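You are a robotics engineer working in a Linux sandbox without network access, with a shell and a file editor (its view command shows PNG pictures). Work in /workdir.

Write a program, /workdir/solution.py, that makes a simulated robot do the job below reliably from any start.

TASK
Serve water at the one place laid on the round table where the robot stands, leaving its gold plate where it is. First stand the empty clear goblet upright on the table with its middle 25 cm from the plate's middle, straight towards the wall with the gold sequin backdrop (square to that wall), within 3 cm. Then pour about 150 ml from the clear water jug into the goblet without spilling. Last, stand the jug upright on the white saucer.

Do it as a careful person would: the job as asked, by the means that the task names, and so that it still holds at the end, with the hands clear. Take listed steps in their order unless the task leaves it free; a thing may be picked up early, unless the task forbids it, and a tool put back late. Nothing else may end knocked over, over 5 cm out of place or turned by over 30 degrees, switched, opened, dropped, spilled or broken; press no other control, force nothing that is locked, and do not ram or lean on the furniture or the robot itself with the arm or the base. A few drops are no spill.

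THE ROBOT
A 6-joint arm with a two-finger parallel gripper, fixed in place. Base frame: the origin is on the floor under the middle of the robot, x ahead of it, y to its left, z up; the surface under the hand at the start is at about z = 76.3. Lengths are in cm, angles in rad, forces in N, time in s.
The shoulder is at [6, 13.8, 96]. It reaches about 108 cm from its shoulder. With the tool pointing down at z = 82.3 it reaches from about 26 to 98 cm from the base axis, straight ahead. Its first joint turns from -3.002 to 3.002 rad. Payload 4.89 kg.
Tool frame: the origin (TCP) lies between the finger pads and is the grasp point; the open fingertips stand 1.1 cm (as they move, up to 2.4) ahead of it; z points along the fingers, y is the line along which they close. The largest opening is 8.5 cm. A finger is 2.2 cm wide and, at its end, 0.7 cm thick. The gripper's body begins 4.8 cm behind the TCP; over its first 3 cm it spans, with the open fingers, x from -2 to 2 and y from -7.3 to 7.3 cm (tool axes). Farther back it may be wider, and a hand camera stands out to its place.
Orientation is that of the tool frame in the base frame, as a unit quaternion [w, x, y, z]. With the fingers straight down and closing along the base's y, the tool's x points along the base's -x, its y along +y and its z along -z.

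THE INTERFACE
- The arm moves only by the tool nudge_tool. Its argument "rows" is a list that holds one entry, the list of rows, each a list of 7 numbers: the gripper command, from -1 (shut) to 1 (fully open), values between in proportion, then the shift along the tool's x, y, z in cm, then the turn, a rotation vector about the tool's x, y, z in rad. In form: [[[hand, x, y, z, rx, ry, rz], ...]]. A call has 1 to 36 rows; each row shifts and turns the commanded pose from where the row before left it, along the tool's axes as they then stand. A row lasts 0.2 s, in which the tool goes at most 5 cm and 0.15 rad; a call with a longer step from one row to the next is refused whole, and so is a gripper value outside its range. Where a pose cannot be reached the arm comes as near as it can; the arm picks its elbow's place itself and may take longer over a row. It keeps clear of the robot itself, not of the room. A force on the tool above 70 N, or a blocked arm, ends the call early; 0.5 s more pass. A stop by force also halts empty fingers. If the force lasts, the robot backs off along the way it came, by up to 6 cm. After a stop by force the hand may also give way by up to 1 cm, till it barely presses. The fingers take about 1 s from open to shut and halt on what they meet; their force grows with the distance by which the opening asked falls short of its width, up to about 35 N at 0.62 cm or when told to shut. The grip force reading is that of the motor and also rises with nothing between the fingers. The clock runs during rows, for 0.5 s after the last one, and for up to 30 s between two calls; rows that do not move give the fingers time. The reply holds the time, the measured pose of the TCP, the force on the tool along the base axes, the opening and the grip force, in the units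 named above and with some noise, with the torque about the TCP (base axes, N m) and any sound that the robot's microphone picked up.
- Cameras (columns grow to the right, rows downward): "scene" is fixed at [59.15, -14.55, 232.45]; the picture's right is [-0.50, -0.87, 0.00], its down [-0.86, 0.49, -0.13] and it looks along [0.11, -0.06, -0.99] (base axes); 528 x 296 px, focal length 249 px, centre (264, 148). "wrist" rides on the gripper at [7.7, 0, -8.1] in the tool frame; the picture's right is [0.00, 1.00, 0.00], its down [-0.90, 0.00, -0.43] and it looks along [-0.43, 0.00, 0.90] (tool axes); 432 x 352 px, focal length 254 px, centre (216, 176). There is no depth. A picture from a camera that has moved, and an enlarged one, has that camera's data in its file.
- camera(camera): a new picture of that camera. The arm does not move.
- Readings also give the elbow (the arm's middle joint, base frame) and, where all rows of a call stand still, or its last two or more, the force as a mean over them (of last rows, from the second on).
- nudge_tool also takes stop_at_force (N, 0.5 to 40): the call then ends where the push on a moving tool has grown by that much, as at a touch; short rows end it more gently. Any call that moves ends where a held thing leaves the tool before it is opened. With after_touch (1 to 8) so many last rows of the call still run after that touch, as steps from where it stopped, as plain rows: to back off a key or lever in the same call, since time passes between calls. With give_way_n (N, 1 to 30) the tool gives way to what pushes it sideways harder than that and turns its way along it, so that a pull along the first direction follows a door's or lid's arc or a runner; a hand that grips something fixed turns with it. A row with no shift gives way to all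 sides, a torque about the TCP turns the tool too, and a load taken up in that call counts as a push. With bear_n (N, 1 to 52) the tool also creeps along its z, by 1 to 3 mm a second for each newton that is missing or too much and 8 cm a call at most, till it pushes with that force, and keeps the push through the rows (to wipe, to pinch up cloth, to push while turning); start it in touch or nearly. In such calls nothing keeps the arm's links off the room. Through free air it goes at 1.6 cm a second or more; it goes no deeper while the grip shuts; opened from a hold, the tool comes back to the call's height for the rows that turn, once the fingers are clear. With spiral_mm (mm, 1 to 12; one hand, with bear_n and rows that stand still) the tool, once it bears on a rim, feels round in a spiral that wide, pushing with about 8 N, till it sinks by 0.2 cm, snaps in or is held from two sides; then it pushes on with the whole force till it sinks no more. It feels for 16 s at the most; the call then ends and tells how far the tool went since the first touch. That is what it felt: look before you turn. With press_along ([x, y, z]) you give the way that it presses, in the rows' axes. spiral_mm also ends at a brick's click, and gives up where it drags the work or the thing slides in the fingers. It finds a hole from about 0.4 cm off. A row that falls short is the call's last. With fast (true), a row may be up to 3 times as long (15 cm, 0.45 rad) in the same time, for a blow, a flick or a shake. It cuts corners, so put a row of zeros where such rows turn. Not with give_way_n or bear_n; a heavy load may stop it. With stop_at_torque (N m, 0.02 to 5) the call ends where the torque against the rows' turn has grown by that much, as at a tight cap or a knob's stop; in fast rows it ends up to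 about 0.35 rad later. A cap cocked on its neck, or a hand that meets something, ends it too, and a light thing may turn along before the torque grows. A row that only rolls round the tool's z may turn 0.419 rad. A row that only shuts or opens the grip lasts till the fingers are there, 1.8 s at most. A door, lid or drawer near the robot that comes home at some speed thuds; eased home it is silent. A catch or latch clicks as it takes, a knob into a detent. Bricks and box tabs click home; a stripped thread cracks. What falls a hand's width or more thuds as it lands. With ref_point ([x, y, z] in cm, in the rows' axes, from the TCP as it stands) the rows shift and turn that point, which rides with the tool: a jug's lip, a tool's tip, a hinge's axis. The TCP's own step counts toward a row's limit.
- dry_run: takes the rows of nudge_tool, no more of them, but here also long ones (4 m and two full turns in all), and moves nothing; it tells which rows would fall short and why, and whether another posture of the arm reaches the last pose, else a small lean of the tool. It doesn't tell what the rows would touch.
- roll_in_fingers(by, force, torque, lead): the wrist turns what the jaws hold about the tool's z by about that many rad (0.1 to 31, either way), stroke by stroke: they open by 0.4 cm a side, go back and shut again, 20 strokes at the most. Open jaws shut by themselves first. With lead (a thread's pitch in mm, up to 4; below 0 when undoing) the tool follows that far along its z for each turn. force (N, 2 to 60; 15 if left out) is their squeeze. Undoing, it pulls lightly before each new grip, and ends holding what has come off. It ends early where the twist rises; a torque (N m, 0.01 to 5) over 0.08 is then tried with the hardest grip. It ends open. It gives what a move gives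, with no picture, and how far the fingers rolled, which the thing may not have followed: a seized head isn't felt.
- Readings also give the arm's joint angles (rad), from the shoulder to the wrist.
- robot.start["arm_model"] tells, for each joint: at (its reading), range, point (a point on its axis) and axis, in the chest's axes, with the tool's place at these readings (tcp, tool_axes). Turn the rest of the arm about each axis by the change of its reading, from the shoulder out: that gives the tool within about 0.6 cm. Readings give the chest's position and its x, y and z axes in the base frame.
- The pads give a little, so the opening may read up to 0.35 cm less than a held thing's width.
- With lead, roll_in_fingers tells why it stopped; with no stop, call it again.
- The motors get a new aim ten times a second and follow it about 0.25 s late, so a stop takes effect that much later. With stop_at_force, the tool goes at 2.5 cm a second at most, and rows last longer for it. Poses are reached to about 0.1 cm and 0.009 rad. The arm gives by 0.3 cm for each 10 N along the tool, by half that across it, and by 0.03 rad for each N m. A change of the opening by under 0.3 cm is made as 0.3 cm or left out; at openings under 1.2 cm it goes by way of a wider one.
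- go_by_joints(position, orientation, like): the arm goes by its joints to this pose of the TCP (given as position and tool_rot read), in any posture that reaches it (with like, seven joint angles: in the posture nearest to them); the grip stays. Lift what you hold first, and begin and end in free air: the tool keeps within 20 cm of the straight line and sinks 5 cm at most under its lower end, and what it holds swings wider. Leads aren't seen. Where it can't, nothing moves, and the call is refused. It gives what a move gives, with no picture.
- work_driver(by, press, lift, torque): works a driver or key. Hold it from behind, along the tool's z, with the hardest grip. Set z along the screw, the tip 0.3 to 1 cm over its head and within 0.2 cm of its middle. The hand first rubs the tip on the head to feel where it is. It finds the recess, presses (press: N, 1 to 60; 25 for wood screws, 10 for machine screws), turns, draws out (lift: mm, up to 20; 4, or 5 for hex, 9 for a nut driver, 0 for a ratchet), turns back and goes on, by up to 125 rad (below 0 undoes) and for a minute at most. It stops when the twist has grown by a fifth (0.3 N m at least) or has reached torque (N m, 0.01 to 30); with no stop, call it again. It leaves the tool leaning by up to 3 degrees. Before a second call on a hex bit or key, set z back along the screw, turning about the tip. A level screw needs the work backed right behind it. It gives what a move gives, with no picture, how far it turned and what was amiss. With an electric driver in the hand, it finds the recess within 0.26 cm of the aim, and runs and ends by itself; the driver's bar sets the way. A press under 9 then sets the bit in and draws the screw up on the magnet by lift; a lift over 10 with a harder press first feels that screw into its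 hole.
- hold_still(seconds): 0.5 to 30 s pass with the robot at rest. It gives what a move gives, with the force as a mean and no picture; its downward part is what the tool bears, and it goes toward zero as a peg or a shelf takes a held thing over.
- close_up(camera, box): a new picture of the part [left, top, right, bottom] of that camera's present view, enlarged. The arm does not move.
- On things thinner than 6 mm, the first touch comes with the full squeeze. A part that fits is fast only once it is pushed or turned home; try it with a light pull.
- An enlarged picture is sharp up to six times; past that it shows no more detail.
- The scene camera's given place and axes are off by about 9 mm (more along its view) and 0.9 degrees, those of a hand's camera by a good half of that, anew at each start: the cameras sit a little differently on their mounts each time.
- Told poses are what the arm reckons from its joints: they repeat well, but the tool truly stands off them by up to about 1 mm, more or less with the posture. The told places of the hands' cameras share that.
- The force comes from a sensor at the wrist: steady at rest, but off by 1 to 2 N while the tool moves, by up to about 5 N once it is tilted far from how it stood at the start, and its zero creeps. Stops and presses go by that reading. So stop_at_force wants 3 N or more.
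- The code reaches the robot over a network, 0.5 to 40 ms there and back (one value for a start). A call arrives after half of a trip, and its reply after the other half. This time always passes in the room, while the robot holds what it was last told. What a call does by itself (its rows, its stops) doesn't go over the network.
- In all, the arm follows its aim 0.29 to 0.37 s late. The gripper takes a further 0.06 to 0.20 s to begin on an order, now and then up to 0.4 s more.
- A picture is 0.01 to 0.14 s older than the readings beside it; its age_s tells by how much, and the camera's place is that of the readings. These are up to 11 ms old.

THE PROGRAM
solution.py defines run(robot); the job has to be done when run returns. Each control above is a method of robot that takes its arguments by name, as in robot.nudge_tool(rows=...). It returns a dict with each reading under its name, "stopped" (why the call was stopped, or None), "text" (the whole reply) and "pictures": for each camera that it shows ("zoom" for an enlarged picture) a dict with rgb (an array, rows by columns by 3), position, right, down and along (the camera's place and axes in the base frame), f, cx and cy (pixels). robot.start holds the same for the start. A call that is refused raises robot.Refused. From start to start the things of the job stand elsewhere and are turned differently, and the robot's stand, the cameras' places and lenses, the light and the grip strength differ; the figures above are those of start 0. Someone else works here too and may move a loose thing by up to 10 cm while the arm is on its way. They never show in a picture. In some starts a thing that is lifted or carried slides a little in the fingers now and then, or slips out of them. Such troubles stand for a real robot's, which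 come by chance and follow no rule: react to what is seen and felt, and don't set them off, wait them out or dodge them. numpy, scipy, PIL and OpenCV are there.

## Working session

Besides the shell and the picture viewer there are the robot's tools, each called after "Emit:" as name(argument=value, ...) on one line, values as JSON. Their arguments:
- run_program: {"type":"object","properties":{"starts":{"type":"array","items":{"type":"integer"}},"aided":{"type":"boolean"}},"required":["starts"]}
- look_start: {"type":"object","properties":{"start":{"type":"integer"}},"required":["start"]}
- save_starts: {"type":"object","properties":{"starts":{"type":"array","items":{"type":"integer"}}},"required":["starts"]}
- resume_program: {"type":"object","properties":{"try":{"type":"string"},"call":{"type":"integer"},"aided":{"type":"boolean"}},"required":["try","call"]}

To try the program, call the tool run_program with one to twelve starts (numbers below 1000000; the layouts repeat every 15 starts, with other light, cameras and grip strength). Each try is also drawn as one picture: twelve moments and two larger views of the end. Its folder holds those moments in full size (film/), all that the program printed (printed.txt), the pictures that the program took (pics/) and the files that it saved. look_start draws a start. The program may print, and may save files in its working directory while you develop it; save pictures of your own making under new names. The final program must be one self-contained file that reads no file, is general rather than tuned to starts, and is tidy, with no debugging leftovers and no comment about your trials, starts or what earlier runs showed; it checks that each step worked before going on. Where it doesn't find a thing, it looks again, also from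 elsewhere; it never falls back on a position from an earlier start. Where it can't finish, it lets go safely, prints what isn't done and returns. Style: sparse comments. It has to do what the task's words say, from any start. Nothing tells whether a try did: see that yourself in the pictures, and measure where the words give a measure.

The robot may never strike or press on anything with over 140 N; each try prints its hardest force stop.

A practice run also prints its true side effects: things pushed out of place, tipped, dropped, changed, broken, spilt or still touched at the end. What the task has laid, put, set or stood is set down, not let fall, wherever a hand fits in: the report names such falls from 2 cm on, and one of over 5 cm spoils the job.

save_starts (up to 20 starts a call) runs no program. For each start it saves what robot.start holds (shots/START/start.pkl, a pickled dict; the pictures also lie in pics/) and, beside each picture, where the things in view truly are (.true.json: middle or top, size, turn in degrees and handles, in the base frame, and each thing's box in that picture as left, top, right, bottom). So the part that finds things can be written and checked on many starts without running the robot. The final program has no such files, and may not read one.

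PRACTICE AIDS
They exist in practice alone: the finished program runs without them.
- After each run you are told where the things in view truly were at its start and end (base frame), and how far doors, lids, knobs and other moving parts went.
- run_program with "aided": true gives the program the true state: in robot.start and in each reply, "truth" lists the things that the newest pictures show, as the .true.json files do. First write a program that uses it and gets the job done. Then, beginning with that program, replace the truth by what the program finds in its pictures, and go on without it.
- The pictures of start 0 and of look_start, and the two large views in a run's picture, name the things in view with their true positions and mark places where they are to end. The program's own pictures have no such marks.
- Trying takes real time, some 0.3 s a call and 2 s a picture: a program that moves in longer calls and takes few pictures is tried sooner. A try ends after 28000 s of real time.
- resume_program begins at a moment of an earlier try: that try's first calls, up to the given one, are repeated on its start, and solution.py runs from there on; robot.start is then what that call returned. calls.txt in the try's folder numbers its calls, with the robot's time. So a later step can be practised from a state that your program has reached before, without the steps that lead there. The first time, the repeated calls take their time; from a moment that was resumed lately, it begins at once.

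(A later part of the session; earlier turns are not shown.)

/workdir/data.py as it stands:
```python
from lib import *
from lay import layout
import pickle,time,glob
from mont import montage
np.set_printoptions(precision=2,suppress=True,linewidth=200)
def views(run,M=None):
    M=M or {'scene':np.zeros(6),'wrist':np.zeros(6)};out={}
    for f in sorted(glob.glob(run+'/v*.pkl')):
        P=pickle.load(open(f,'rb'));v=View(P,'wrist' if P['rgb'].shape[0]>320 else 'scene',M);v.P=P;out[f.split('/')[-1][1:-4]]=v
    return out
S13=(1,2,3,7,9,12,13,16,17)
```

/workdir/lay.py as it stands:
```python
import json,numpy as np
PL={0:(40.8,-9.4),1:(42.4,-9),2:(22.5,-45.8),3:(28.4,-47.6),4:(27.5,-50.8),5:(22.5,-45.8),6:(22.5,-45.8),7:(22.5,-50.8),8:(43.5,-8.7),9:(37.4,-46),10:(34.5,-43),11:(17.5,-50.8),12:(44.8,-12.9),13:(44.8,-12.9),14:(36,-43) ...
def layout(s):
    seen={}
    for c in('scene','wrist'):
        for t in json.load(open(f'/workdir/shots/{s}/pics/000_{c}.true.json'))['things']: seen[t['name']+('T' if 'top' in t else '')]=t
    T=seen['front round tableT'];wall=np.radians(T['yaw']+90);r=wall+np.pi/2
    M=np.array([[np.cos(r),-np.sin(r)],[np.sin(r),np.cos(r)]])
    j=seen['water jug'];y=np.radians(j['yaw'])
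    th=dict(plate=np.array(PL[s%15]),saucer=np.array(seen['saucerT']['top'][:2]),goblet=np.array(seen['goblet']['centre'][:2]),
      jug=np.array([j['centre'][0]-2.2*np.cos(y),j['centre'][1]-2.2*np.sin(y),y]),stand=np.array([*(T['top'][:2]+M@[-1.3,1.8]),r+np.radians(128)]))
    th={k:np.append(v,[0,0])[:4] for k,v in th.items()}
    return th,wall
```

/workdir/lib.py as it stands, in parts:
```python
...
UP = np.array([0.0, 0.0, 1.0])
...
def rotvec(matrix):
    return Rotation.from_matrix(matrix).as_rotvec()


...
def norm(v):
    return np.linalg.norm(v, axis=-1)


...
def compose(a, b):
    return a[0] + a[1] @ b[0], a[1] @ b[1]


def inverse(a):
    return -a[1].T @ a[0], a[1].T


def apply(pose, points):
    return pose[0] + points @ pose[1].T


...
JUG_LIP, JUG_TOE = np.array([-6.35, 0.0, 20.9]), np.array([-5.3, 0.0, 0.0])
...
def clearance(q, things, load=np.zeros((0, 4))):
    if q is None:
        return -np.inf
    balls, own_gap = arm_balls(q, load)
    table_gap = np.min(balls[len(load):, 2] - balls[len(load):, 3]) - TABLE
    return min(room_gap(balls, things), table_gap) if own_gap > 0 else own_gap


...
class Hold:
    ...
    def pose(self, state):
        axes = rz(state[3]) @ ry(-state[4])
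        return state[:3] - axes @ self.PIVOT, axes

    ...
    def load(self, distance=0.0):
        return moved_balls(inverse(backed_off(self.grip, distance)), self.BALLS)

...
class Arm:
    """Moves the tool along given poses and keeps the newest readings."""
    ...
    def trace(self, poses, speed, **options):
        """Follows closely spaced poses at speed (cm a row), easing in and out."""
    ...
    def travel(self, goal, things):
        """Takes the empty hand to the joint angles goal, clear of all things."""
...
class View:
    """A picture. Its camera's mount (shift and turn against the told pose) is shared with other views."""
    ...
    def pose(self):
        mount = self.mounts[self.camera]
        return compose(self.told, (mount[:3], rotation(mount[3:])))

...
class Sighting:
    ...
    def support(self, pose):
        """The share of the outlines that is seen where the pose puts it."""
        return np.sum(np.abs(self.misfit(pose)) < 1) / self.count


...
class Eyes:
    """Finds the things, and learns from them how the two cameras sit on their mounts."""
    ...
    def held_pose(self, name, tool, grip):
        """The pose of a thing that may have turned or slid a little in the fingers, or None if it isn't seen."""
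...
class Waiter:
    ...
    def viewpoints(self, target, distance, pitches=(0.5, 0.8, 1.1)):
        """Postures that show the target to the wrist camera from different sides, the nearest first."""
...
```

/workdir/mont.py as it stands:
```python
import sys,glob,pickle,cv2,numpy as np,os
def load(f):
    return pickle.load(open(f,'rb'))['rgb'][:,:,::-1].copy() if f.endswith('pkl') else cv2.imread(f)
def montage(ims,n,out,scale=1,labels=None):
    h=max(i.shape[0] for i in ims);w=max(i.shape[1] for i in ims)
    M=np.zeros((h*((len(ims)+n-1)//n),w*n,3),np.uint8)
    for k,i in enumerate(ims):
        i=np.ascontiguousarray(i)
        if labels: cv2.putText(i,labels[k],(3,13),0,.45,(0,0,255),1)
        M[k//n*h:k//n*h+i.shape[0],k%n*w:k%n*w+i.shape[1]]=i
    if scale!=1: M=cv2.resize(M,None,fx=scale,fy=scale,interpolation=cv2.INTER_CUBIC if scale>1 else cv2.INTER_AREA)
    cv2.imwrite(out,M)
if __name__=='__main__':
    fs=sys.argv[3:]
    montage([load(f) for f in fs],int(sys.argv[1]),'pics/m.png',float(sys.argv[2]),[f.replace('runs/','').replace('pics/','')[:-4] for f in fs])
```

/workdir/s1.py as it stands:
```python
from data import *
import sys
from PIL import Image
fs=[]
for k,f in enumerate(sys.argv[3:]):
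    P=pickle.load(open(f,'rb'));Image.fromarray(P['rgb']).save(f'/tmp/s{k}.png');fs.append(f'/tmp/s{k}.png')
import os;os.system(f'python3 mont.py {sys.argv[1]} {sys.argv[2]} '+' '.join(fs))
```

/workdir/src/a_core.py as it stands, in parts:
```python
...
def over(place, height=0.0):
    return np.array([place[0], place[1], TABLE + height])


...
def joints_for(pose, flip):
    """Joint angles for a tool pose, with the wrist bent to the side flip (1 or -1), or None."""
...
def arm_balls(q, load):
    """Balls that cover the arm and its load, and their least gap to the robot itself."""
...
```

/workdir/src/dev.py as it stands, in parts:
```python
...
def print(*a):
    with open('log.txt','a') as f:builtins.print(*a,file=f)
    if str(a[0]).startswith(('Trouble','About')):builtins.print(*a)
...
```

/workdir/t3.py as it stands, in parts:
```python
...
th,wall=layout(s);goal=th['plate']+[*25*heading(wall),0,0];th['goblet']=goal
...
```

Emit:
run_program(starts=[30,31,32,33,34,35,36,37,40,41,42,43])

```text
start 30: the program ran to its end; ended at 315 s after 219 calls; force stops 0; side effects: none; picture: runs/030_start30/film.png
truly, at the start (base frame, cm): goblet middle [74.3, -20.5, 83.7], turned -135.0 degrees; front round table top [91.9, -42.4, 76.3], turned -135.0 degrees; water jug middle [78.1, -0.3, 86.8], turned -45.0 degrees; saucer top [54.9, 13.9, 76.9], turned 41.0 degrees; saucer middle [54.9, 13.9, 77.3], turned 41.0 degrees
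truly, at the end (base frame, cm): goblet middle [58.8, -26.5, 83.7], turned -134.0 degrees; front round table top [91.9, -42.4, 76.3], turned -135.0 degrees; water jug middle [55.4, 11.8, 88.1], turned -68.0 degrees; saucer top [54.7, 14.2, 76.9], turned 42.0 degrees; saucer middle [54.7, 14.2, 77.3], turned 42.0 degrees
truly, parts that move: flat-topped stand chandelier turns from -35 (shut) to 35 (open) degrees: 0 at the start, 0 to 0 on the way, 0 at the end
About 146 ml served.

start 31: the program ran to its end; ended at 294 s after 217 calls; force stops 0; side effects: none; picture: runs/030_start31/film.png
truly, at the start (base frame, cm): goblet middle [77.8, -17.0, 83.7], turned -135.0 degrees; front round table top [95.5, -38.9, 76.3], turned -135.0 degrees; water jug middle [81.2, 15.3, 86.8], turned 38.0 degrees; saucer top [58.0, 12.7, 76.9], turned -135.0 degrees; saucer middle [58.0, 12.7, 77.3], turned -135.0 degrees; charger plate middle [42.4, -9.1, 77.2], turned -135.0 degrees
truly, at the end (base frame, cm): goblet middle [60.3, -26.3, 83.7], turned -134.0 degrees; front round table top [95.5, -38.9, 76.3], turned -135.0 degrees; water jug middle [59.9, 14.3, 88.1], turned 36.0 degrees; saucer middle [58.0, 12.7, 77.3], turned -134.0 degrees; charger plate middle [42.4, -9.1, 77.2], turned -135.0 degrees
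truly, parts that move: flat-topped stand chandelier turns from -35 (shut) to 35 (open) degrees: 0 at the start, 0 to 0 on the way, 0 at the end
About 142 ml served.

start 32: the program ran to its end; ended at 327 s after 222 calls; force stops 0; side effects: none; picture: runs/030_start32/film.png
truly, at the start (base frame, cm): goblet middle [43.0, -72.0, 83.7], turned 180.0 degrees; front round table top [40.0, -100.0, 76.3], turned 180.0 degrees; water jug middle [51.4, -51.9, 86.8], turned 178.0 degrees; saucer top [60.1, -34.1, 76.9], turned -2.0 degrees; saucer middle [60.1, -34.1, 77.3], turned -2.0 degrees
truly, at the end (base frame, cm): goblet middle [23.1, -70.8, 83.7], turned 158.0 degrees; front round table top [40.0, -100.0, 76.3], turned 180.0 degrees; water jug middle [58.7, -32.0, 88.2], turned 129.0 degrees; saucer middle [60.3, -34.1, 77.3], turned -4.0 degrees; charger plate middle [22.5, -45.8, 77.2], turned 180.0 degrees
Trouble: the arm fell short of its aim
Trouble: the arm fell short of its aim
Trouble: the arm fell short of its aim
Trouble: the arm fell short of its aim
Trouble: the arm fell short of its aim
Trouble: the arm fell short of its aim
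About 155 ml served.

start 33: the program ran to its end; ended at 281 s after 199 calls; force stops 0; side effects: none; picture: runs/030_start33/film.png
truly, at the start (base frame, cm): goblet middle [48.0, -77.0, 83.7], turned 180.0 degrees; front round table top [45.0, -105.0, 76.3], turned 180.0 degrees; water jug middle [63.9, -58.0, 86.8], turned -171.0 degrees; saucer top [64.0, -40.7, 76.9], turned -88.0 degrees
truly, at the end (base frame, cm): goblet middle [28.6, -72.9, 83.7], turned 177.0 degrees; front round table top [45.0, -105.0, 76.3], turned 180.0 degrees; water jug middle [61.4, -41.1, 88.1], turned -171.0 degrees
truly, parts that move: flat-topped stand chandelier turns from -35 (shut) to 35 (open) degrees: 0 at the start, 0 to 0 on the way, 0 at the end
About 154 ml served.

start 34: the program ran to its end; ended at 279 s after 202 calls; force stops 0; side effects: none; picture: runs/030_start34/film.png
truly, at the start (base frame, cm): goblet middle [48.0, -77.0, 83.7], turned 180.0 degrees; front round table top [45.0, -105.0, 76.3], turned 180.0 degrees; water jug middle [76.1, -56.3, 86.8], turned 3.0 degrees; saucer top [55.8, -39.9, 76.9], turned 71.0 degrees; charger plate middle [27.5, -50.8, 77.2], turned -180.0 degrees
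truly, at the end (base frame, cm): goblet middle [27.8, -75.9, 83.7], turned 180.0 degrees; front round table top [45.0, -105.0, 76.3], turned 180.0 degrees; water jug middle [58.2, -39.3, 88.1], turned 15.0 degrees; charger plate middle [27.5, -50.8, 77.2], turned -180.0 degrees
truly, parts that move: flat-topped stand chandelier turns from -35 (shut) to 35 (open) degrees: 0 at the start, 0 to 0 on the way, 0 at the end
About 136 ml served.

start 35: the program ran to its end; ended at 357 s after 248 calls; force stops 0; side effects: none; picture: runs/030_start35/film.png
truly, at the start (base frame, cm): goblet middle [43.0, -72.0, 83.7], turned 180.0 degrees; front round table top [40.0, -100.0, 76.3], turned 180.0 degrees; water jug middle [68.7, -49.4, 86.8], turned 104.0 degrees; saucer top [50.5, -34.1, 76.9], turned -95.0 degrees; fork middle [-4.8, -56.4, 77.1], turned -33.0 degrees
truly, at the end (base frame, cm): goblet middle [22.3, -71.0, 83.7], turned 169.0 degrees; front round table top [40.0, -100.0, 76.3], turned 180.0 degrees; water jug middle [51.9, -32.2, 88.1], turned 50.0 degrees; fork middle [-4.8, -56.4, 77.1], turned -33.0 degrees
truly, parts that move: flat-topped stand chandelier turns from -35 (shut) to 35 (open) degrees: 0 at the start, 0 to 0 on the way, 0 at the end
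Trouble: the goblet is not to be seen in its place
About 143 ml served.

start 36: the program ran to its end; ended at 298 s after 205 calls; force stops 0; side effects: none; picture: runs/030_start36/film.png
truly, at the start (base frame, cm): goblet middle [43.0, -72.0, 83.7], turned 180.0 degrees; front round table top [40.0, -100.0, 76.3], turned 180.0 degrees; water jug middle [69.5, -47.6, 86.8], turned 7.0 degrees; saucer top [50.4, -31.5, 76.9], turned -94.0 degrees; charger plate middle [22.5, -45.8, 77.2], turned -180.0 degrees
truly, at the end (base frame, cm): goblet middle [22.3, -71.0, 83.7], turned 172.0 degrees; front round table top [40.0, -100.0, 76.3], turned 180.0 degrees; water jug middle [52.8, -31.0, 88.1], turned 9.0 degrees; charger plate middle [22.5, -45.8, 77.2], turned -180.0 degrees
truly, parts that move: flat-topped stand chandelier turns from -35 (shut) to 35 (open) degrees: 0 at the start, 0 to 0 on the way, 0 at the end
About 144 ml served.

start 37: the program ran to its end; ended at 366 s after 254 calls; force stops 0; side effects: spilled 43 ml or g; something was spilt; picture: runs/030_start37/film.png
truly, at the start (base frame, cm): goblet middle [43.0, -77.0, 83.7], turned 180.0 degrees; front round table top [40.0, -105.0, 76.3], turned 180.0 degrees; water jug middle [51.5, -52.7, 86.8], turned -24.0 degrees; saucer top [72.1, -46.0, 76.9], turned 86.0 degrees
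truly, at the end (base frame, cm): goblet middle [23.0, -75.9, 83.7], turned 172.0 degrees; front round table top [40.0, -105.0, 76.3], turned 180.0 degrees; water jug middle [74.6, -45.5, 88.2], turned 6.0 degrees
truly, parts that move: flat-topped stand chandelier turns from -35 (shut) to 35 (open) degrees: 0 at the start, 0 to 0 on the way, 0 at the end
Trouble: the jug is not to be seen in its place
Trouble: the arm fell short of its aim
Trouble: the arm fell short of its aim
Trouble: the arm fell short of its aim
Trouble: the arm fell short of its aim
Trouble: the arm fell short of its aim
About 153 ml served.

start 40: the program ran to its end; ended at 279 s after 208 calls; force stops 0; side effects: none; picture: runs/030_start40/film.png
truly, at the start (base frame, cm): goblet middle [43.0, -72.0, 83.7], turned 180.0 degrees; front round table top [40.0, -100.0, 76.3], turned 180.0 degrees; water jug middle [60.0, -60.4, 86.8], turned -90.0 degrees; saucer top [63.4, -36.4, 76.9], turned 72.0 degrees; charger plate middle [34.5, -43.0, 77.2], turned -180.0 degrees; fork middle [-4.8, -56.4, 77.1], turned -33.0 degrees
truly, at the end (base frame, cm): goblet middle [34.4, -68.2, 83.7], turned 178.0 degrees; front round table top [40.0, -100.0, 76.3], turned 180.0 degrees; water jug middle [62.6, -39.0, 88.2], turned -110.0 degrees; charger plate middle [34.5, -43.0, 77.2], turned -180.0 degrees; fork middle [-4.8, -56.4, 77.1], turned -33.0 degrees
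truly, parts that move: flat-topped stand chandelier turns from -35 (shut) to 35 (open) degrees: 0 at the start, 0 to 0 on the way, 0 at the end
About 154 ml served.

start 41: the program ran to its end; ended at 290 s after 214 calls; force stops 0; side effects: none; picture: runs/030_start41/film.png
truly, at the start (base frame, cm): goblet middle [38.0, -77.0, 83.7], turned 180.0 degrees; front round table top [35.0, -105.0, 76.3], turned 180.0 degrees; water jug middle [60.0, -55.3, 86.8], turned 92.0 degrees; saucer top [44.7, -45.9, 76.9], turned 1.0 degrees; fork middle [-9.8, -61.4, 77.1], turned -33.0 degrees
truly, at the end (base frame, cm): goblet middle [18.3, -75.9, 83.7], turned 172.0 degrees; front round table top [35.0, -105.0, 76.3], turned 180.0 degrees; water jug middle [46.8, -44.8, 88.0], turned 27.0 degrees; saucer top [44.7, -45.9, 76.9], turned 1.0 degrees; fork middle [-9.8, -61.4, 77.1], turned -33.0 degrees
truly, parts that move: flat-topped stand chandelier turns from -35 (shut) to 35 (open) degrees: 0 at the start, 0 to 0 on the way, 0 at the end
About 163 ml served.

start 42: the program ran to its end; ended at 288 s after 178 calls; force stops 0; side effects: none; picture: runs/030_start42/film.png
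truly, at the start (base frame, cm): goblet middle [77.8, -17.0, 83.7], turned -135.0 degrees; front round table top [95.5, -38.9, 76.3], turned -135.0 degrees; water jug middle [80.2, 17.8, 86.8], turned -33.0 degrees; saucer top [55.6, 14.5, 76.9], turned 123.0 degrees
truly, at the end (base frame, cm): goblet middle [62.7, -30.6, 83.7], turned -136.0 degrees; front round table top [95.5, -38.9, 76.3], turned -135.0 degrees; water jug middle [64.3, -20.6, 86.8], turned -142.0 degrees; saucer top [55.6, 14.5, 76.9], turned 123.0 degrees
truly, parts that move: flat-topped stand chandelier turns from -35 (shut) to 35 (open) degrees: 0 at the start, 0 to 0 on the way, 0 at the end
Trouble: the jug has slid in the fingers
Trouble: the jug's handle can't be reached
Trouble: the jug's handle can't be reached
Trouble: the jug's handle can't be reached
Trouble: the jug's handle can't be reached
Trouble: the jug's handle can't be reached
About 0 ml served. Not done: pour the water. Not done: stand the jug on the saucer.

start 43: the program ran to its end; ended at 299 s after 203 calls; force stops 0; side effects: none; picture: runs/030_start43/film.png
truly, at the start (base frame, cm): goblet middle [77.8, -17.0, 83.7], turned -135.0 degrees; front round table top [95.5, -38.9, 76.3], turned -135.0 degrees; water jug middle [81.6, 3.2, 86.8], turned -45.0 degrees; saucer top [62.7, 19.4, 76.9], turned -58.0 degrees; saucer middle [62.7, 19.4, 77.3], turned -58.0 degrees
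truly, at the end (base frame, cm): goblet middle [62.6, -30.5, 83.7], turned -135.0 degrees; front round table top [95.5, -38.9, 76.3], turned -135.0 degrees; water jug middle [60.7, 18.1, 88.1], turned -143.0 degrees; saucer middle [62.7, 19.4, 77.3], turned -59.0 degrees
About 152 ml served.
```

```bash
cd /workdir && cat > sl.sh <<'E'
grep -v "follow\|let_go" runs/$1/log.txt | sed -E 's/ +/ /g; s/stopped in row.*got//; s/ err .*//; s/(True|False) \[.*/\1/' | awk '/inspect saucer/{f=1} f' | cut -c1-170
E
for s in 32 37 42; do echo == $s; sh sl.sh 030_start$s; done; tail -22 runs/030_start32/calls.txt | tr '\n' ';'
```

```text
== 32
[44 t=69] inspect saucer [ 60.1 -34.06 0. 0. ]
[48 t=73] inspect jug [ 53.77 -51.96 3.1 0. ]
[50 t=79] swing [-1.36 0.26 1.97 1. 0.26 -0.25] [ 0. 0. -0. 0. 0. 0.] [-0.01 -0.01 -0.03]
[54 t=86] seen_in_place jug True True
[57 t=89] seen_in_place jug True True
[63 t=101] watch_load jug w 1.52 F [-0.34, 0.39, -14.09] slide [ 0.12 -0.02 0.11] [2.8 2.9] tilt 42.9 roll -3.8
[63 t=101] take jug (1, 3) 0.7999999999999999 1 1.52
[68 t=112] watch_load jug w 1.52 F [-0.66, 0.98, -13.69] slide [ 0.08 -0.03 0.42] [3.8 3.1] tilt 45.5 roll -1.2
[70 t=112] seen_in_place goblet True True
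[74 t=119] watch_load jug w 1.52 F [-2.02, -0.73, -13.04] slide [ 0.08 -0.01 0.44] [3.7 2.8] tilt 45.7 roll 0.3
[76 t=119] seen_in_place goblet True True
[172 t=225] watch_load jug w 1.44 F [-1.07, -0.76, -12.05] slide [ 0.12 -0.01 0.5 ] [3.2 1.6] tilt 45.0 roll 0.5
[172 t=225] pour served 155 max tilt 78.0
[176 t=229] watch_load jug w 1.44 F [-1.47, -1.29, -12.4] slide [ 0.11 -0.01 0.46] [3.4 1.9] tilt 44.0 roll -0.4
[178 t=229] seen_in_place saucer True True
[182 t=237] watch_load jug w 1.44 F [-1.76, -0.74, -11.88] slide [ 0.12 -0.01 0.41] [4. 1.9] tilt 40.3 roll -1.0
[184 t=237] seen_in_place saucer False False
 stop@ 188  [-0.1, -0.8, -8.7] 1.59
[194 t=262] inspect jug [ 60.35 -34.38 -4.05 1.2 ]
 extra@ 195 {'out of reach, approached as far as the arm can': "row 19 (row 19: the arm would meet the robot's body; short by 0.4 cm and 0.017 rad)"}
Trouble: the arm fell short of its aim
[199 t=273] inspect jug [ 60.35 -34.36 -4.06 1.2 ]
 extra@ 200 {'out of reach, approached as far as the arm can': "row 17 (row 17: the arm would meet the robot's body; short by 2.3 cm and 0.07 rad)"}
Trouble: the arm fell short of its aim
[204 t=284] inspect jug [ 60.34 -34.36 -4.06 1.2 ]
 extra@ 205 {'out of reach, approached as far as the arm can': "row 17 (row 17: the arm would meet the robot's body; short by 2.0 cm and 0.07 rad)"}
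Trouble: the arm fell short of its aim
[209 t=295] inspect jug [ 60.33 -34.36 -4.06 1.2 ]
 extra@ 210 {'out of reach, approached as far as the arm can': "row 17 (row 17: the arm would meet the robot's body; short by 0.4 cm and 0.017 rad)"}
Trouble: the arm fell short of its aim
[214 t=306] inspect jug [ 60.33 -34.35 -4.05 1.2 ]
 extra@ 215 {'out of reach, approached as far as the arm can': "row 17 (row 17: the arm would meet the robot's body; short by 0.4 cm and 0.017 rad)"}
Trouble: the arm fell short of its aim
[219 t=317] inspect jug [ 60.32 -34.34 -4.05 1.2 ]
 extra@ 220 {'out of reach, approached as far as the arm can': "row 18 (row 18: the arm would meet the robot's body; short by 2.2 cm and 0.07 rad)"}
Trouble: the arm fell short of its aim
About 155 ml served.
== 37
[44 t=71] inspect saucer [ 72.05 -45.85 0. 0. ]
[48 t=75] inspect jug [ 49.27 -51.56 -0.43 0. ]
[50 t=83] swing [-0.76 0.44 1.51 0.89 0.27 0.73] [-0. 0. -0. -0. 0. -0.] [ 0.03 -0.01 0.01]
[54 t=89] seen_in_place jug False False
Trouble: the jug is not to be seen in its place
[59 t=98] inspect plate [ 22.45 -50.53 0. 0. ]
[63 t=102] inspect goblet [ 22.95 -75.64 0. 0. ]
[67 t=109] inspect saucer [ 71.96 -45.82 0. 0. ]
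[71 t=113] inspect jug [ 49.18 -51.46 -0.43 0. ]
[75 t=122] seen_in_place jug False False
[78 t=126] seen_in_place jug False False
[84 t=138] watch_load jug w 1.51 F [0.02, 1.02, -14.3] slide [ 0.2 -0.06 -0.48] [-3.4 3.3] tilt 43.5 roll 3.6
[84 t=138] take jug (-1, 3) 0.7999999999999999 1 1.51
[88 t=142] watch_load jug w 1.51 F [-0.17, 1.05, -13.76] slide [ 0.25 -0.1 -0.48] [-3.7 3.7] tilt 44.6 roll 1.3
[90 t=142] seen_in_place goblet True True
[94 t=147] watch_load jug w 1.51 F [0.81, 1.07, -14.06] slide [ 0.11 -0.16 -1.38] [-3.4 13.8] tilt 56.0 roll 0.2
[96 t=147] seen_in_place goblet False False
[209 t=275] watch_load jug w 1.43 F [0.24, 0.57, -12.14] slide [ 0.22 0.05 -0.39] [-5.1 3.3] tilt 35.8 roll -0.9
[209 t=275] pour served 153 max tilt 85.4
[213 t=282] watch_load jug w 1.43 F [-0.02, 0.48, -12.33] slide [ 0.17 0.01 -0.39] [-4.9 3.2] tilt 39.4 roll -0.6
[215 t=282] seen_in_place saucer True True
[219 t=285] watch_load jug w 1.43 F [-0.09, 0.51, -12.3] slide [ 0.17 -0. -0.29] [-5. 3.1] tilt 40.4 roll 0.0
[221 t=285] seen_in_place saucer False False
 stop@ 225  [0.1, 0.8, -8.1] 1.76
[231 t=309] inspect jug [ 71.52 -45.95 0.12 1.2 ]
 extra@ 232 {'out of reach, approached as far as the arm can': "row 19 (row 19: the arm would meet the robot's body; short by 1.9 cm and 0.035 rad)"}
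Trouble: the arm fell short of its aim
[236 t=320] inspect jug [ 71.55 -45.89 0.11 1.2 ]
 extra@ 237 {'out of reach, approached as far as the arm can': "row 17 (row 17: the arm would meet the robot's body; short by 1.3 cm and 0.035 rad)"}
Trouble: the arm fell short of its aim
[241 t=332] inspect jug [ 71.56 -45.88 0.09 1.2 ]
 extra@ 242 {'out of reach, approached as far as the arm can': "row 17 (row 17: the arm would meet the robot's body; short by 1.4 cm and 0.035 rad)"}
Trouble: the arm fell short of its aim
[246 t=343] inspect jug [ 71.56 -45.89 0.09 1.2 ]
 extra@ 247 {'out of reach, approached as far as the arm can': "row 17 (row 17: the arm would meet the robot's body; short by 1.6 cm and 0.035 rad)"}
Trouble: the arm fell short of its aim
[251 t=354] inspect jug [ 71.56 -45.89 0.09 1.2 ]
 extra@ 252 {'out of reach, approached as far as the arm can': "row 17 (row 17: the arm would meet the robot's body; short by 1.4 cm and 0.035 rad)"}
Trouble: the arm fell short of its aim
About 153 ml served.
== 42
[48 t=77] inspect saucer [55.61 14.43 0. 0. ]
[52 t=81] inspect jug [78.17 19.03 -0.58 0. ]
[54 t=89] swing [-0.35 0.55 1.46 1.62 0.27 -1.11] [ 0. -0. 0. 0. 0. 0.] [-0.03 0.01 -0. ]
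[58 t=93] seen_in_place jug True True
[61 t=96] seen_in_place jug True True
[67 t=109] watch_load jug w 1.44 F [-0.01, 0.78, -12.9] slide [ 0.17 -0.07 0.43] [6. 1.1] tilt 41.0 roll -4.8
[67 t=109] take jug (1, 3) 0.7999999999999999 1 1.44
[72 t=124] watch_load jug w 1.53 F [2.76, -1.97, -13.49] slide [ 0.57 -0.08 1.16] [ 7.1 -1. ] tilt 43.1 roll -0.9
[74 t=124] seen_in_place goblet True True
[78 t=127] watch_load jug w 1.53 F [2.81, -2.43, -13.56] slide [ 0.65 -0.09 1.69] [ 7.1 -1.3] tilt 45.3 roll 0.1
[80 t=127] seen_in_place goblet True True
Trouble: the jug has slid in the fingers
[84 t=130] watch_load jug w 1.53 F [2.84, -2.4, -13.53] slide [ 0.68 -0.1 1.98] [ 7.3 -1.5] tilt 45.1 roll 0.3
[89 t=142] watch_load jug w 1.53 F [2.35, -2.03, -13.23] slide [ 0.71 -0.07 1.68] [ 7. -1.8] tilt 39.9 roll -0.7
 stop@ 93  [2.8, -1.0, -12.2] 1.59
[95 t=158] free_hand
[99 t=166] inspect plate [ 44.65 -12.99 0. 0. ]
[103 t=172] inspect goblet [ 62.64 -30.64 0. 0. ]
[107 t=177] inspect saucer [55.57 14.4 0. 0. ]
[111 t=182] inspect jug [ 66.18 -19.19 -2.49 0. ]
Trouble: the jug's handle can't be reached
[115 t=188] inspect plate [ 44.66 -13. 0. 0. ]
[120 t=200] inspect goblet [ 62.65 -30.64 0. 0. ]
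[124 t=206] inspect saucer [55.57 14.42 0. 0. ]
[128 t=211] inspect jug [ 66.17 -19.19 -2.49 0. ]
Trouble: the jug's handle can't be reached
[132 t=217] inspect plate [ 44.66 -12.99 0. 0. ]
[136 t=222] inspect goblet [ 62.65 -30.63 0. 0. ]
[140 t=227] inspect saucer [55.57 14.43 0. 0. ]
[144 t=233] inspect jug [ 66.17 -19.19 -2.49 0. ]
Trouble: the jug's handle can't be reached
[148 t=239] inspect plate [ 44.66 -12.98 0. 0. ]
[152 t=244] inspect goblet [ 62.65 -30.63 0. 0. ]
[156 t=250] inspect saucer [55.57 14.43 0. 0. ]
[160 t=255] inspect jug [ 66.17 -19.19 -2.49 0. ]
Trouble: the jug's handle can't be reached
[164 t=261] inspect plate [ 44.66 -12.98 0. 0. ]
[168 t=266] inspect goblet [ 62.65 -30.63 0. 0. ]
[172 t=272] inspect saucer [55.58 14.43 0. 0. ]
[176 t=278] inspect jug [ 66.17 -19.19 -2.49 0. ]
Trouble: the jug's handle can't be reached
About 0 ml served. Not done: pour the water. Not done: stand the jug on the saucer.
201 283.2 s nudge_tool;202 284.2 s hold_still;203 284.2 s camera;204 284.3 s close_up;205 289.8 s nudge_tool;206 294.0 s nudge_tool;207 295.0 s hold_still;208 295.0 s camera;209 295.1 s close_up;210 300.6 s nudge_tool;211 304.8 s nudge_tool;212 305.8 s hold_still;213 305.8 s camera;214 305.9 s close_up;215 311.6 s nudge_tool;216 315.8 s nudge_tool;217 316.8 s hold_still;218 316.8 s camera;219 316.9 s close_up;220 322.5 s nudge_tool;221 326.4 s nudge_tool;222 327.4 s hold_still;
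```

View /workdir/runs/030_start37/film.png

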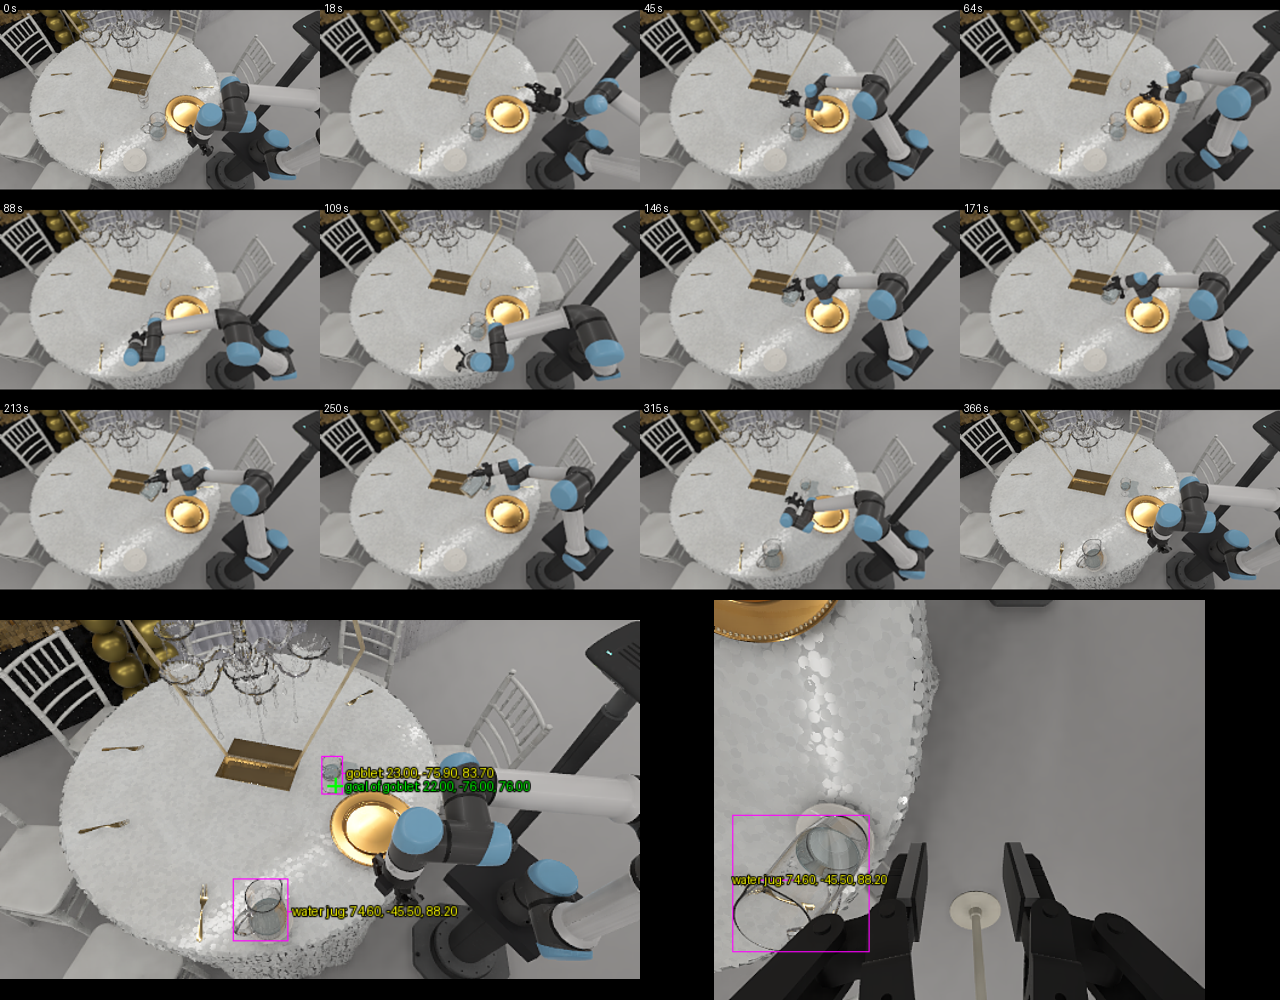

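```bash
cd /workdir && cat > h3.py <<'E'
from data import *
import lib,sys
rows=[]
for f in sorted(f for g in sys.argv[1:] for f in glob.glob(g+'/v*scene_watch_load-jug.pkl')):
    P=pickle.load(open(f,'rb'));n=int(f.split('/v')[1][:3]);Q=pickle.load(open(f.replace(f'v{n:03d}_scene',f'v{n-1:03d}_wrist'),'rb'))
    vs=[View(Q,'wrist',P['mounts']),View(P,'scene',P['mounts'])]
    e=Eyes.__new__(Eyes);e.both=lambda *a:vs
    S=[];fo=lib.fit_outlines
    def spy(*a,**k):
        r=fo(*a,**k);S.append([s.support(a[2](r[0])) for s in r[1]]+[a[2](r[0])]);return r
    lib.fit_outlines=spy;r=e.held_pose('jug',P['tool'],P['grip']);lib.fit_outlines=fo
    p0=compose(P['tool'],inverse(P['grip']));p1=S[-1][2]
    ray=vs[1].pose()[0]-apply(p0,21*UP);facing=ray@p0[1][:,2]/norm(ray)
    j=norm(apply(p1,JUG_LIP)-apply(p0,JUG_LIP));t=P['truth'].get('jug')
    rows.append((facing,f'{f[5:].split("/")[0]} {n} facing {facing:.2f} sup {S[-1][0]:.2f} {S[-1][1]:.2f} lipjump {j:.1f} turn {np.degrees(norm(rotvec(p0[1].T@p1[1]))):.1f} '+('' if not t else 'err %.1f'%norm(apply(p1,np.array([2.2,0,10.5]))-t['centre']))+(' none' if r is None else '')))
pickle.dump(rows,open(f'/tmp/h3_{len(sys.argv)}.pkl','wb'))
E
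(python3 h3.py 'runs/028*' 'runs/029*' & python3 h3.py 'runs/030*'; wait); python3 - <<'E'
import pickle,numpy as np
R=sorted(pickle.load(open('/tmp/h3_2.pkl','rb'))+pickle.load(open('/tmp/h3_3.pkl','rb')))
print(len(R))
for f,s in R:
    w=s.split()
    if f<.3 or float(w[6])<.8 or float(w[10])>4.5 or float(w[5])>.2:print(s.replace('start','').replace('facing ','').replace('lipjump','lip'))
E
```

```text
174
030_35 214 0.06 sup 0.07 0.18 lip 6.3 turn 10.4  none
030_35 118 0.07 sup 0.09 0.17 lip 6.1 turn 9.8  none
028_4 170 0.09 sup 0.00 0.82 lip 1.0 turn 8.0 err 0.3
028_4 73 0.09 sup 0.00 0.74 lip 0.3 turn 2.9 err 0.3
029_4 200 0.11 sup 0.00 0.38 lip 0.5 turn 6.5 err 1.0 none
029_4 103 0.11 sup 0.00 0.74 lip 0.4 turn 2.1 err 0.3
028_19 170 0.14 sup 0.00 0.36 lip 2.2 turn 8.6 err 0.6 none
028_19 73 0.15 sup 0.00 0.39 lip 2.4 turn 9.2 err 0.6 none
030_37 209 0.15 sup 0.00 0.74 lip 2.8 turn 10.5 
030_37 94 0.15 sup 0.00 0.45 lip 2.7 turn 10.0 
028_4 67 0.19 sup 0.00 0.83 lip 0.2 turn 0.5 err 0.3
029_4 91 0.22 sup 0.00 0.79 lip 0.3 turn 1.0 err 0.3
030_36 171 0.23 sup 0.00 0.61 lip 0.2 turn 0.5 
030_36 73 0.23 sup 0.00 0.67 lip 0.1 turn 0.6 
028_21 175 0.24 sup 0.00 0.51 lip 0.2 turn 0.7 err 0.4
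028_21 73 0.24 sup 0.00 0.49 lip 0.3 turn 1.4 err 0.4
029_4 204 0.24 sup 0.00 0.17 lip 4.4 turn 8.4 err 3.3 none
029_4 210 0.26 sup 0.00 0.94 lip 0.4 turn 2.0 err 0.4
030_35 218 0.28 sup 0.00 0.22 lip 3.2 turn 8.7  none
030_31 182 0.29 sup 0.00 0.49 lip 0.1 turn 0.2 
028_4 174 0.29 sup 0.00 0.71 lip 0.7 turn 2.1 err 0.2
030_31 77 0.30 sup 0.00 0.48 lip 0.1 turn 0.4 
028_19 67 0.30 sup 0.00 0.57 lip 0.1 turn 0.6 err 0.3
030_35 224 0.32 sup 0.00 0.67 lip 0.1 turn 0.3 
028_4 180 0.33 sup 0.00 0.69 lip 0.1 turn 0.7 err 0.2
028_21 67 0.35 sup 0.00 0.75 lip 0.1 turn 0.4 err 0.3
028_20 74 0.38 sup 0.00 0.40 lip 1.2 turn 5.7 err 0.5 none
030_37 88 0.38 sup 0.00 0.59 lip 0.2 turn 1.2 
030_31 186 0.38 sup 0.00 0.64 lip 0.2 turn 0.9 
029_4 87 0.39 sup 0.00 0.90 lip 1.6 turn 6.3 err 0.3
028_20 67 0.39 sup 0.00 0.52 lip 1.2 turn 4.4 err 0.2
028_4 63 0.40 sup 0.00 0.92 lip 1.5 turn 7.0 err 0.3
030_31 71 0.40 sup 0.00 0.78 lip 0.1 turn 0.5 
030_31 192 0.41 sup 0.00 0.59 lip 0.1 turn 1.1 
029_4 216 0.42 sup 0.00 0.71 lip 0.2 turn 1.0 err 0.3
028_20 252 0.44 sup 0.00 0.62 lip 0.1 turn 0.6 err 0.1
028_20 147 0.45 sup 0.00 0.61 lip 0.6 turn 1.7 err 0.2
030_36 181 0.45 sup 0.00 0.72 lip 0.2 turn 1.1 
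030_37 84 0.50 sup 0.00 0.88 lip 2.0 turn 6.1 
028_21 63 0.50 sup 0.00 0.93 lip 2.5 turn 7.8 err 0.3
028_20 143 0.51 sup 0.00 0.69 lip 1.9 turn 5.1 err 0.4
030_32 63 0.53 sup 0.00 0.96 lip 1.6 turn 5.8 
028_20 256 0.56 sup 0.00 0.70 lip 0.6 turn 2.3 err 0.3
029_4 97 0.60 sup 0.00 0.19 lip 4.7 turn 11.4 err 2.1 none
028_20 262 0.60 sup 0.00 0.61 lip 0.2 turn 1.4 err 0.2
029_9 67 0.63 sup 0.28 0.79 lip 0.2 turn 2.6 err 0.4
030_41 179 0.65 sup 0.00 0.96 lip 1.0 turn 6.4 
028_24 166 0.65 sup 0.00 0.69 lip 0.3 turn 2.3 err 0.3
030_30 188 0.65 sup 0.00 0.97 lip 1.7 turn 9.4 
030_42 89 0.67 sup 0.00 0.78 lip 0.3 turn 1.0 
030_41 63 0.69 sup 0.00 1.00 lip 1.7 turn 6.4 
029_9 89 0.89 sup 0.00 0.97 lip 1.6 turn 6.4 err 0.2
029_16 94 0.90 sup 0.00 1.00 lip 1.6 turn 5.6 err 0.4
030_42 67 0.92 sup 0.00 1.00 lip 2.2 turn 7.9 
029_16 72 0.92 sup 0.21 0.57 lip 0.6 turn 0.9 err 0.3
029_16 67 0.93 sup 0.10 0.74 lip 0.3 turn 3.1 err 0.3
028_18 63 0.98 sup 0.00 1.00 lip 1.7 turn 4.9 err 0.6
```

```bash
cd /workdir && sh sl.sh 030_start35 | grep -v "inspect\|swing" | cut -c1-120 | head -32; cat > t7.py <<'E'
from data import *
for r,n in(('32','193'),('37','230')):
    P=pickle.load(open(glob.glob(f'runs/030_start{r}/v{n}*')[0],'rb'));th=P['things']
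    w=Waiter.__new__(Waiter);w.things=th;w.camera=compose(inverse(P['tool']),View(P,'wrist',P['mounts']).told)
    for f in(1,-1):
        q=joints_for(P['tool'],f)
        if clearance(q,th)<3.5:continue
        w.arm=Arm.__new__(Arm);w.arm.joints=q
        g=next(w.viewpoints(over(th['goblet'],10),22,(.2,.3,.4)));print(r,q,g)
        w.arm.aim=P['tool']
        def tr(poses,speed):
            s=Arm.__new__(Arm);s.send=lambda rows:[print('  row',i+1,x,arm_balls(x,np.zeros((0,4)))[1].round(1)) for i,p in enumerate(rows) if 12<i<24 and (x:=joints_for(p,f)) is not None]+[print(len(rows))];Arm.trace(s,poses,speed);raise Trouble
        w.arm.trace=tr
        try:w.arm.travel(g,th)
        except Trouble:pass
E
python3 t7.py; python3 s1.py 3 1 runs/030_start35/v0[67]*seen_in_place-goblet* runs/030_start35/v1[01]*wrist_seen_in_place-goblet*
```

```text
[54 t=86] seen_in_place jug True True
[57 t=90] seen_in_place jug True True
[63 t=102] watch_load jug w 1.44 F [2.14, 1.31, -12.14] slide [-0.03 -0.04 0.16] [-2.3 1.5] tilt 41.7 roll 2.9
[63 t=102] take jug (-1, 3) 0.7999999999999999 1 1.44
[65 t=102] seen_in_place goblet False False
[65 t=102] glance_at goblet
[67 t=102] seen_in_place goblet False False
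Trouble: the goblet is not to be seen in its place
[71 t=105] watch_load jug w 1.44 F [2.2, 1.35, -12.2] slide [-0.08 -0.07 0.26] [-2.9 1.5] tilt 41.7 roll 3.4
[75 t=108] watch_load jug w 1.44 F [1.3, 1.59, -11.4] slide [-0.03 -0.09 0.26] [-4.1 2.2] tilt 40.7 roll 1.0
 stop@ 79  [3.3, 1.3, -11.7] 1.48
[81 t=126] free_hand
[101 t=160] seen_in_place jug True True
[104 t=163] seen_in_place jug True True
[110 t=176] watch_load jug w 1.44 F [1.82, 1.27, -12.34] slide [-0.05 -0.03 -0.07] [-0.1 2.6] tilt 43.1 roll 0.7
[110 t=176] take jug (-1, 3) 0.7 1 1.44
[112 t=176] seen_in_place goblet False False
[112 t=176] glance_at goblet
[114 t=176] seen_in_place goblet False False
 load not seen
[118 t=184] watch_load jug w 1.44 F [1.76, 1.06, -15.11] slide [-0.05 -0.03 -0.07] [-0.1 2.6] tilt 46.6 roll 0.2
[120 t=184] seen_in_place goblet True True
 load not seen
[214 t=288] watch_load jug w 1.44 F [2.25, 0.89, -13.87] slide [-0.05 -0.03 -0.07] [-0.1 2.6] tilt 46.7 roll 0.3
[214 t=288] pour served 151 max tilt 78.4
 load not seen
[218 t=294] watch_load jug w 1.44 F [2.8, 0.25, -12.95] slide [-0.05 -0.03 -0.07] [-0.1 2.6] tilt 41.6 roll 0.4
[220 t=294] seen_in_place saucer True True
[224 t=297] watch_load jug w 1.44 F [2.09, 0.26, -13.35] slide [-0.11 -0.05 -0.1 ] [-0.3 2.8] tilt 41.0 roll 0.5
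[226 t=297] seen_in_place saucer True True
 stop@ 230  [1.6, -1.5, -8.6] 1.48
 volume 138
32 [-0.32  0.54  1.12  1.4   2.31 -1.19] [-1.03  0.79  1.59  2.55  2.74 -1.75]
  row 14 [-0.86  0.65  1.45  2.2   2.51 -1.53] 1.7
  row 15 [-0.9   0.66  1.49  2.27  2.54 -1.58] 1.9
  row 16 [-0.94  0.67  1.53  2.34  2.57 -1.62] 2.2
  row 17 [-0.98  0.68  1.57  2.41  2.6  -1.67] 2.4
  row 18 [-1.02  0.7   1.61  2.48  2.64 -1.72] 1.8
  row 19 [-1.03  0.76  1.6   2.52  2.7  -1.74] 0.9
  row 20 [-1.03  0.79  1.59  2.55  2.74 -1.75] 0.4
20
37 [-0.3   0.69  1.24  2.07  2.63 -1.71] [-1.07  0.87  1.44  2.52  2.73 -1.8 ]
  row 14 [-0.88  0.74  1.39  2.37  2.67 -1.79] 1.1
  row 15 [-0.92  0.77  1.4   2.4   2.68 -1.79] 1.0
  row 16 [-0.95  0.79  1.41  2.43  2.7  -1.79] 0.8
  row 17 [-0.99  0.82  1.42  2.46  2.71 -1.8 ] 0.6
  row 18 [-1.03  0.84  1.43  2.49  2.72 -1.8 ] 0.5
  row 19 [-1.06  0.86  1.43  2.51  2.73 -1.8 ] 0.4
  row 20 [-1.07  0.87  1.44  2.52  2.73 -1.8 ] 0.3
20
```

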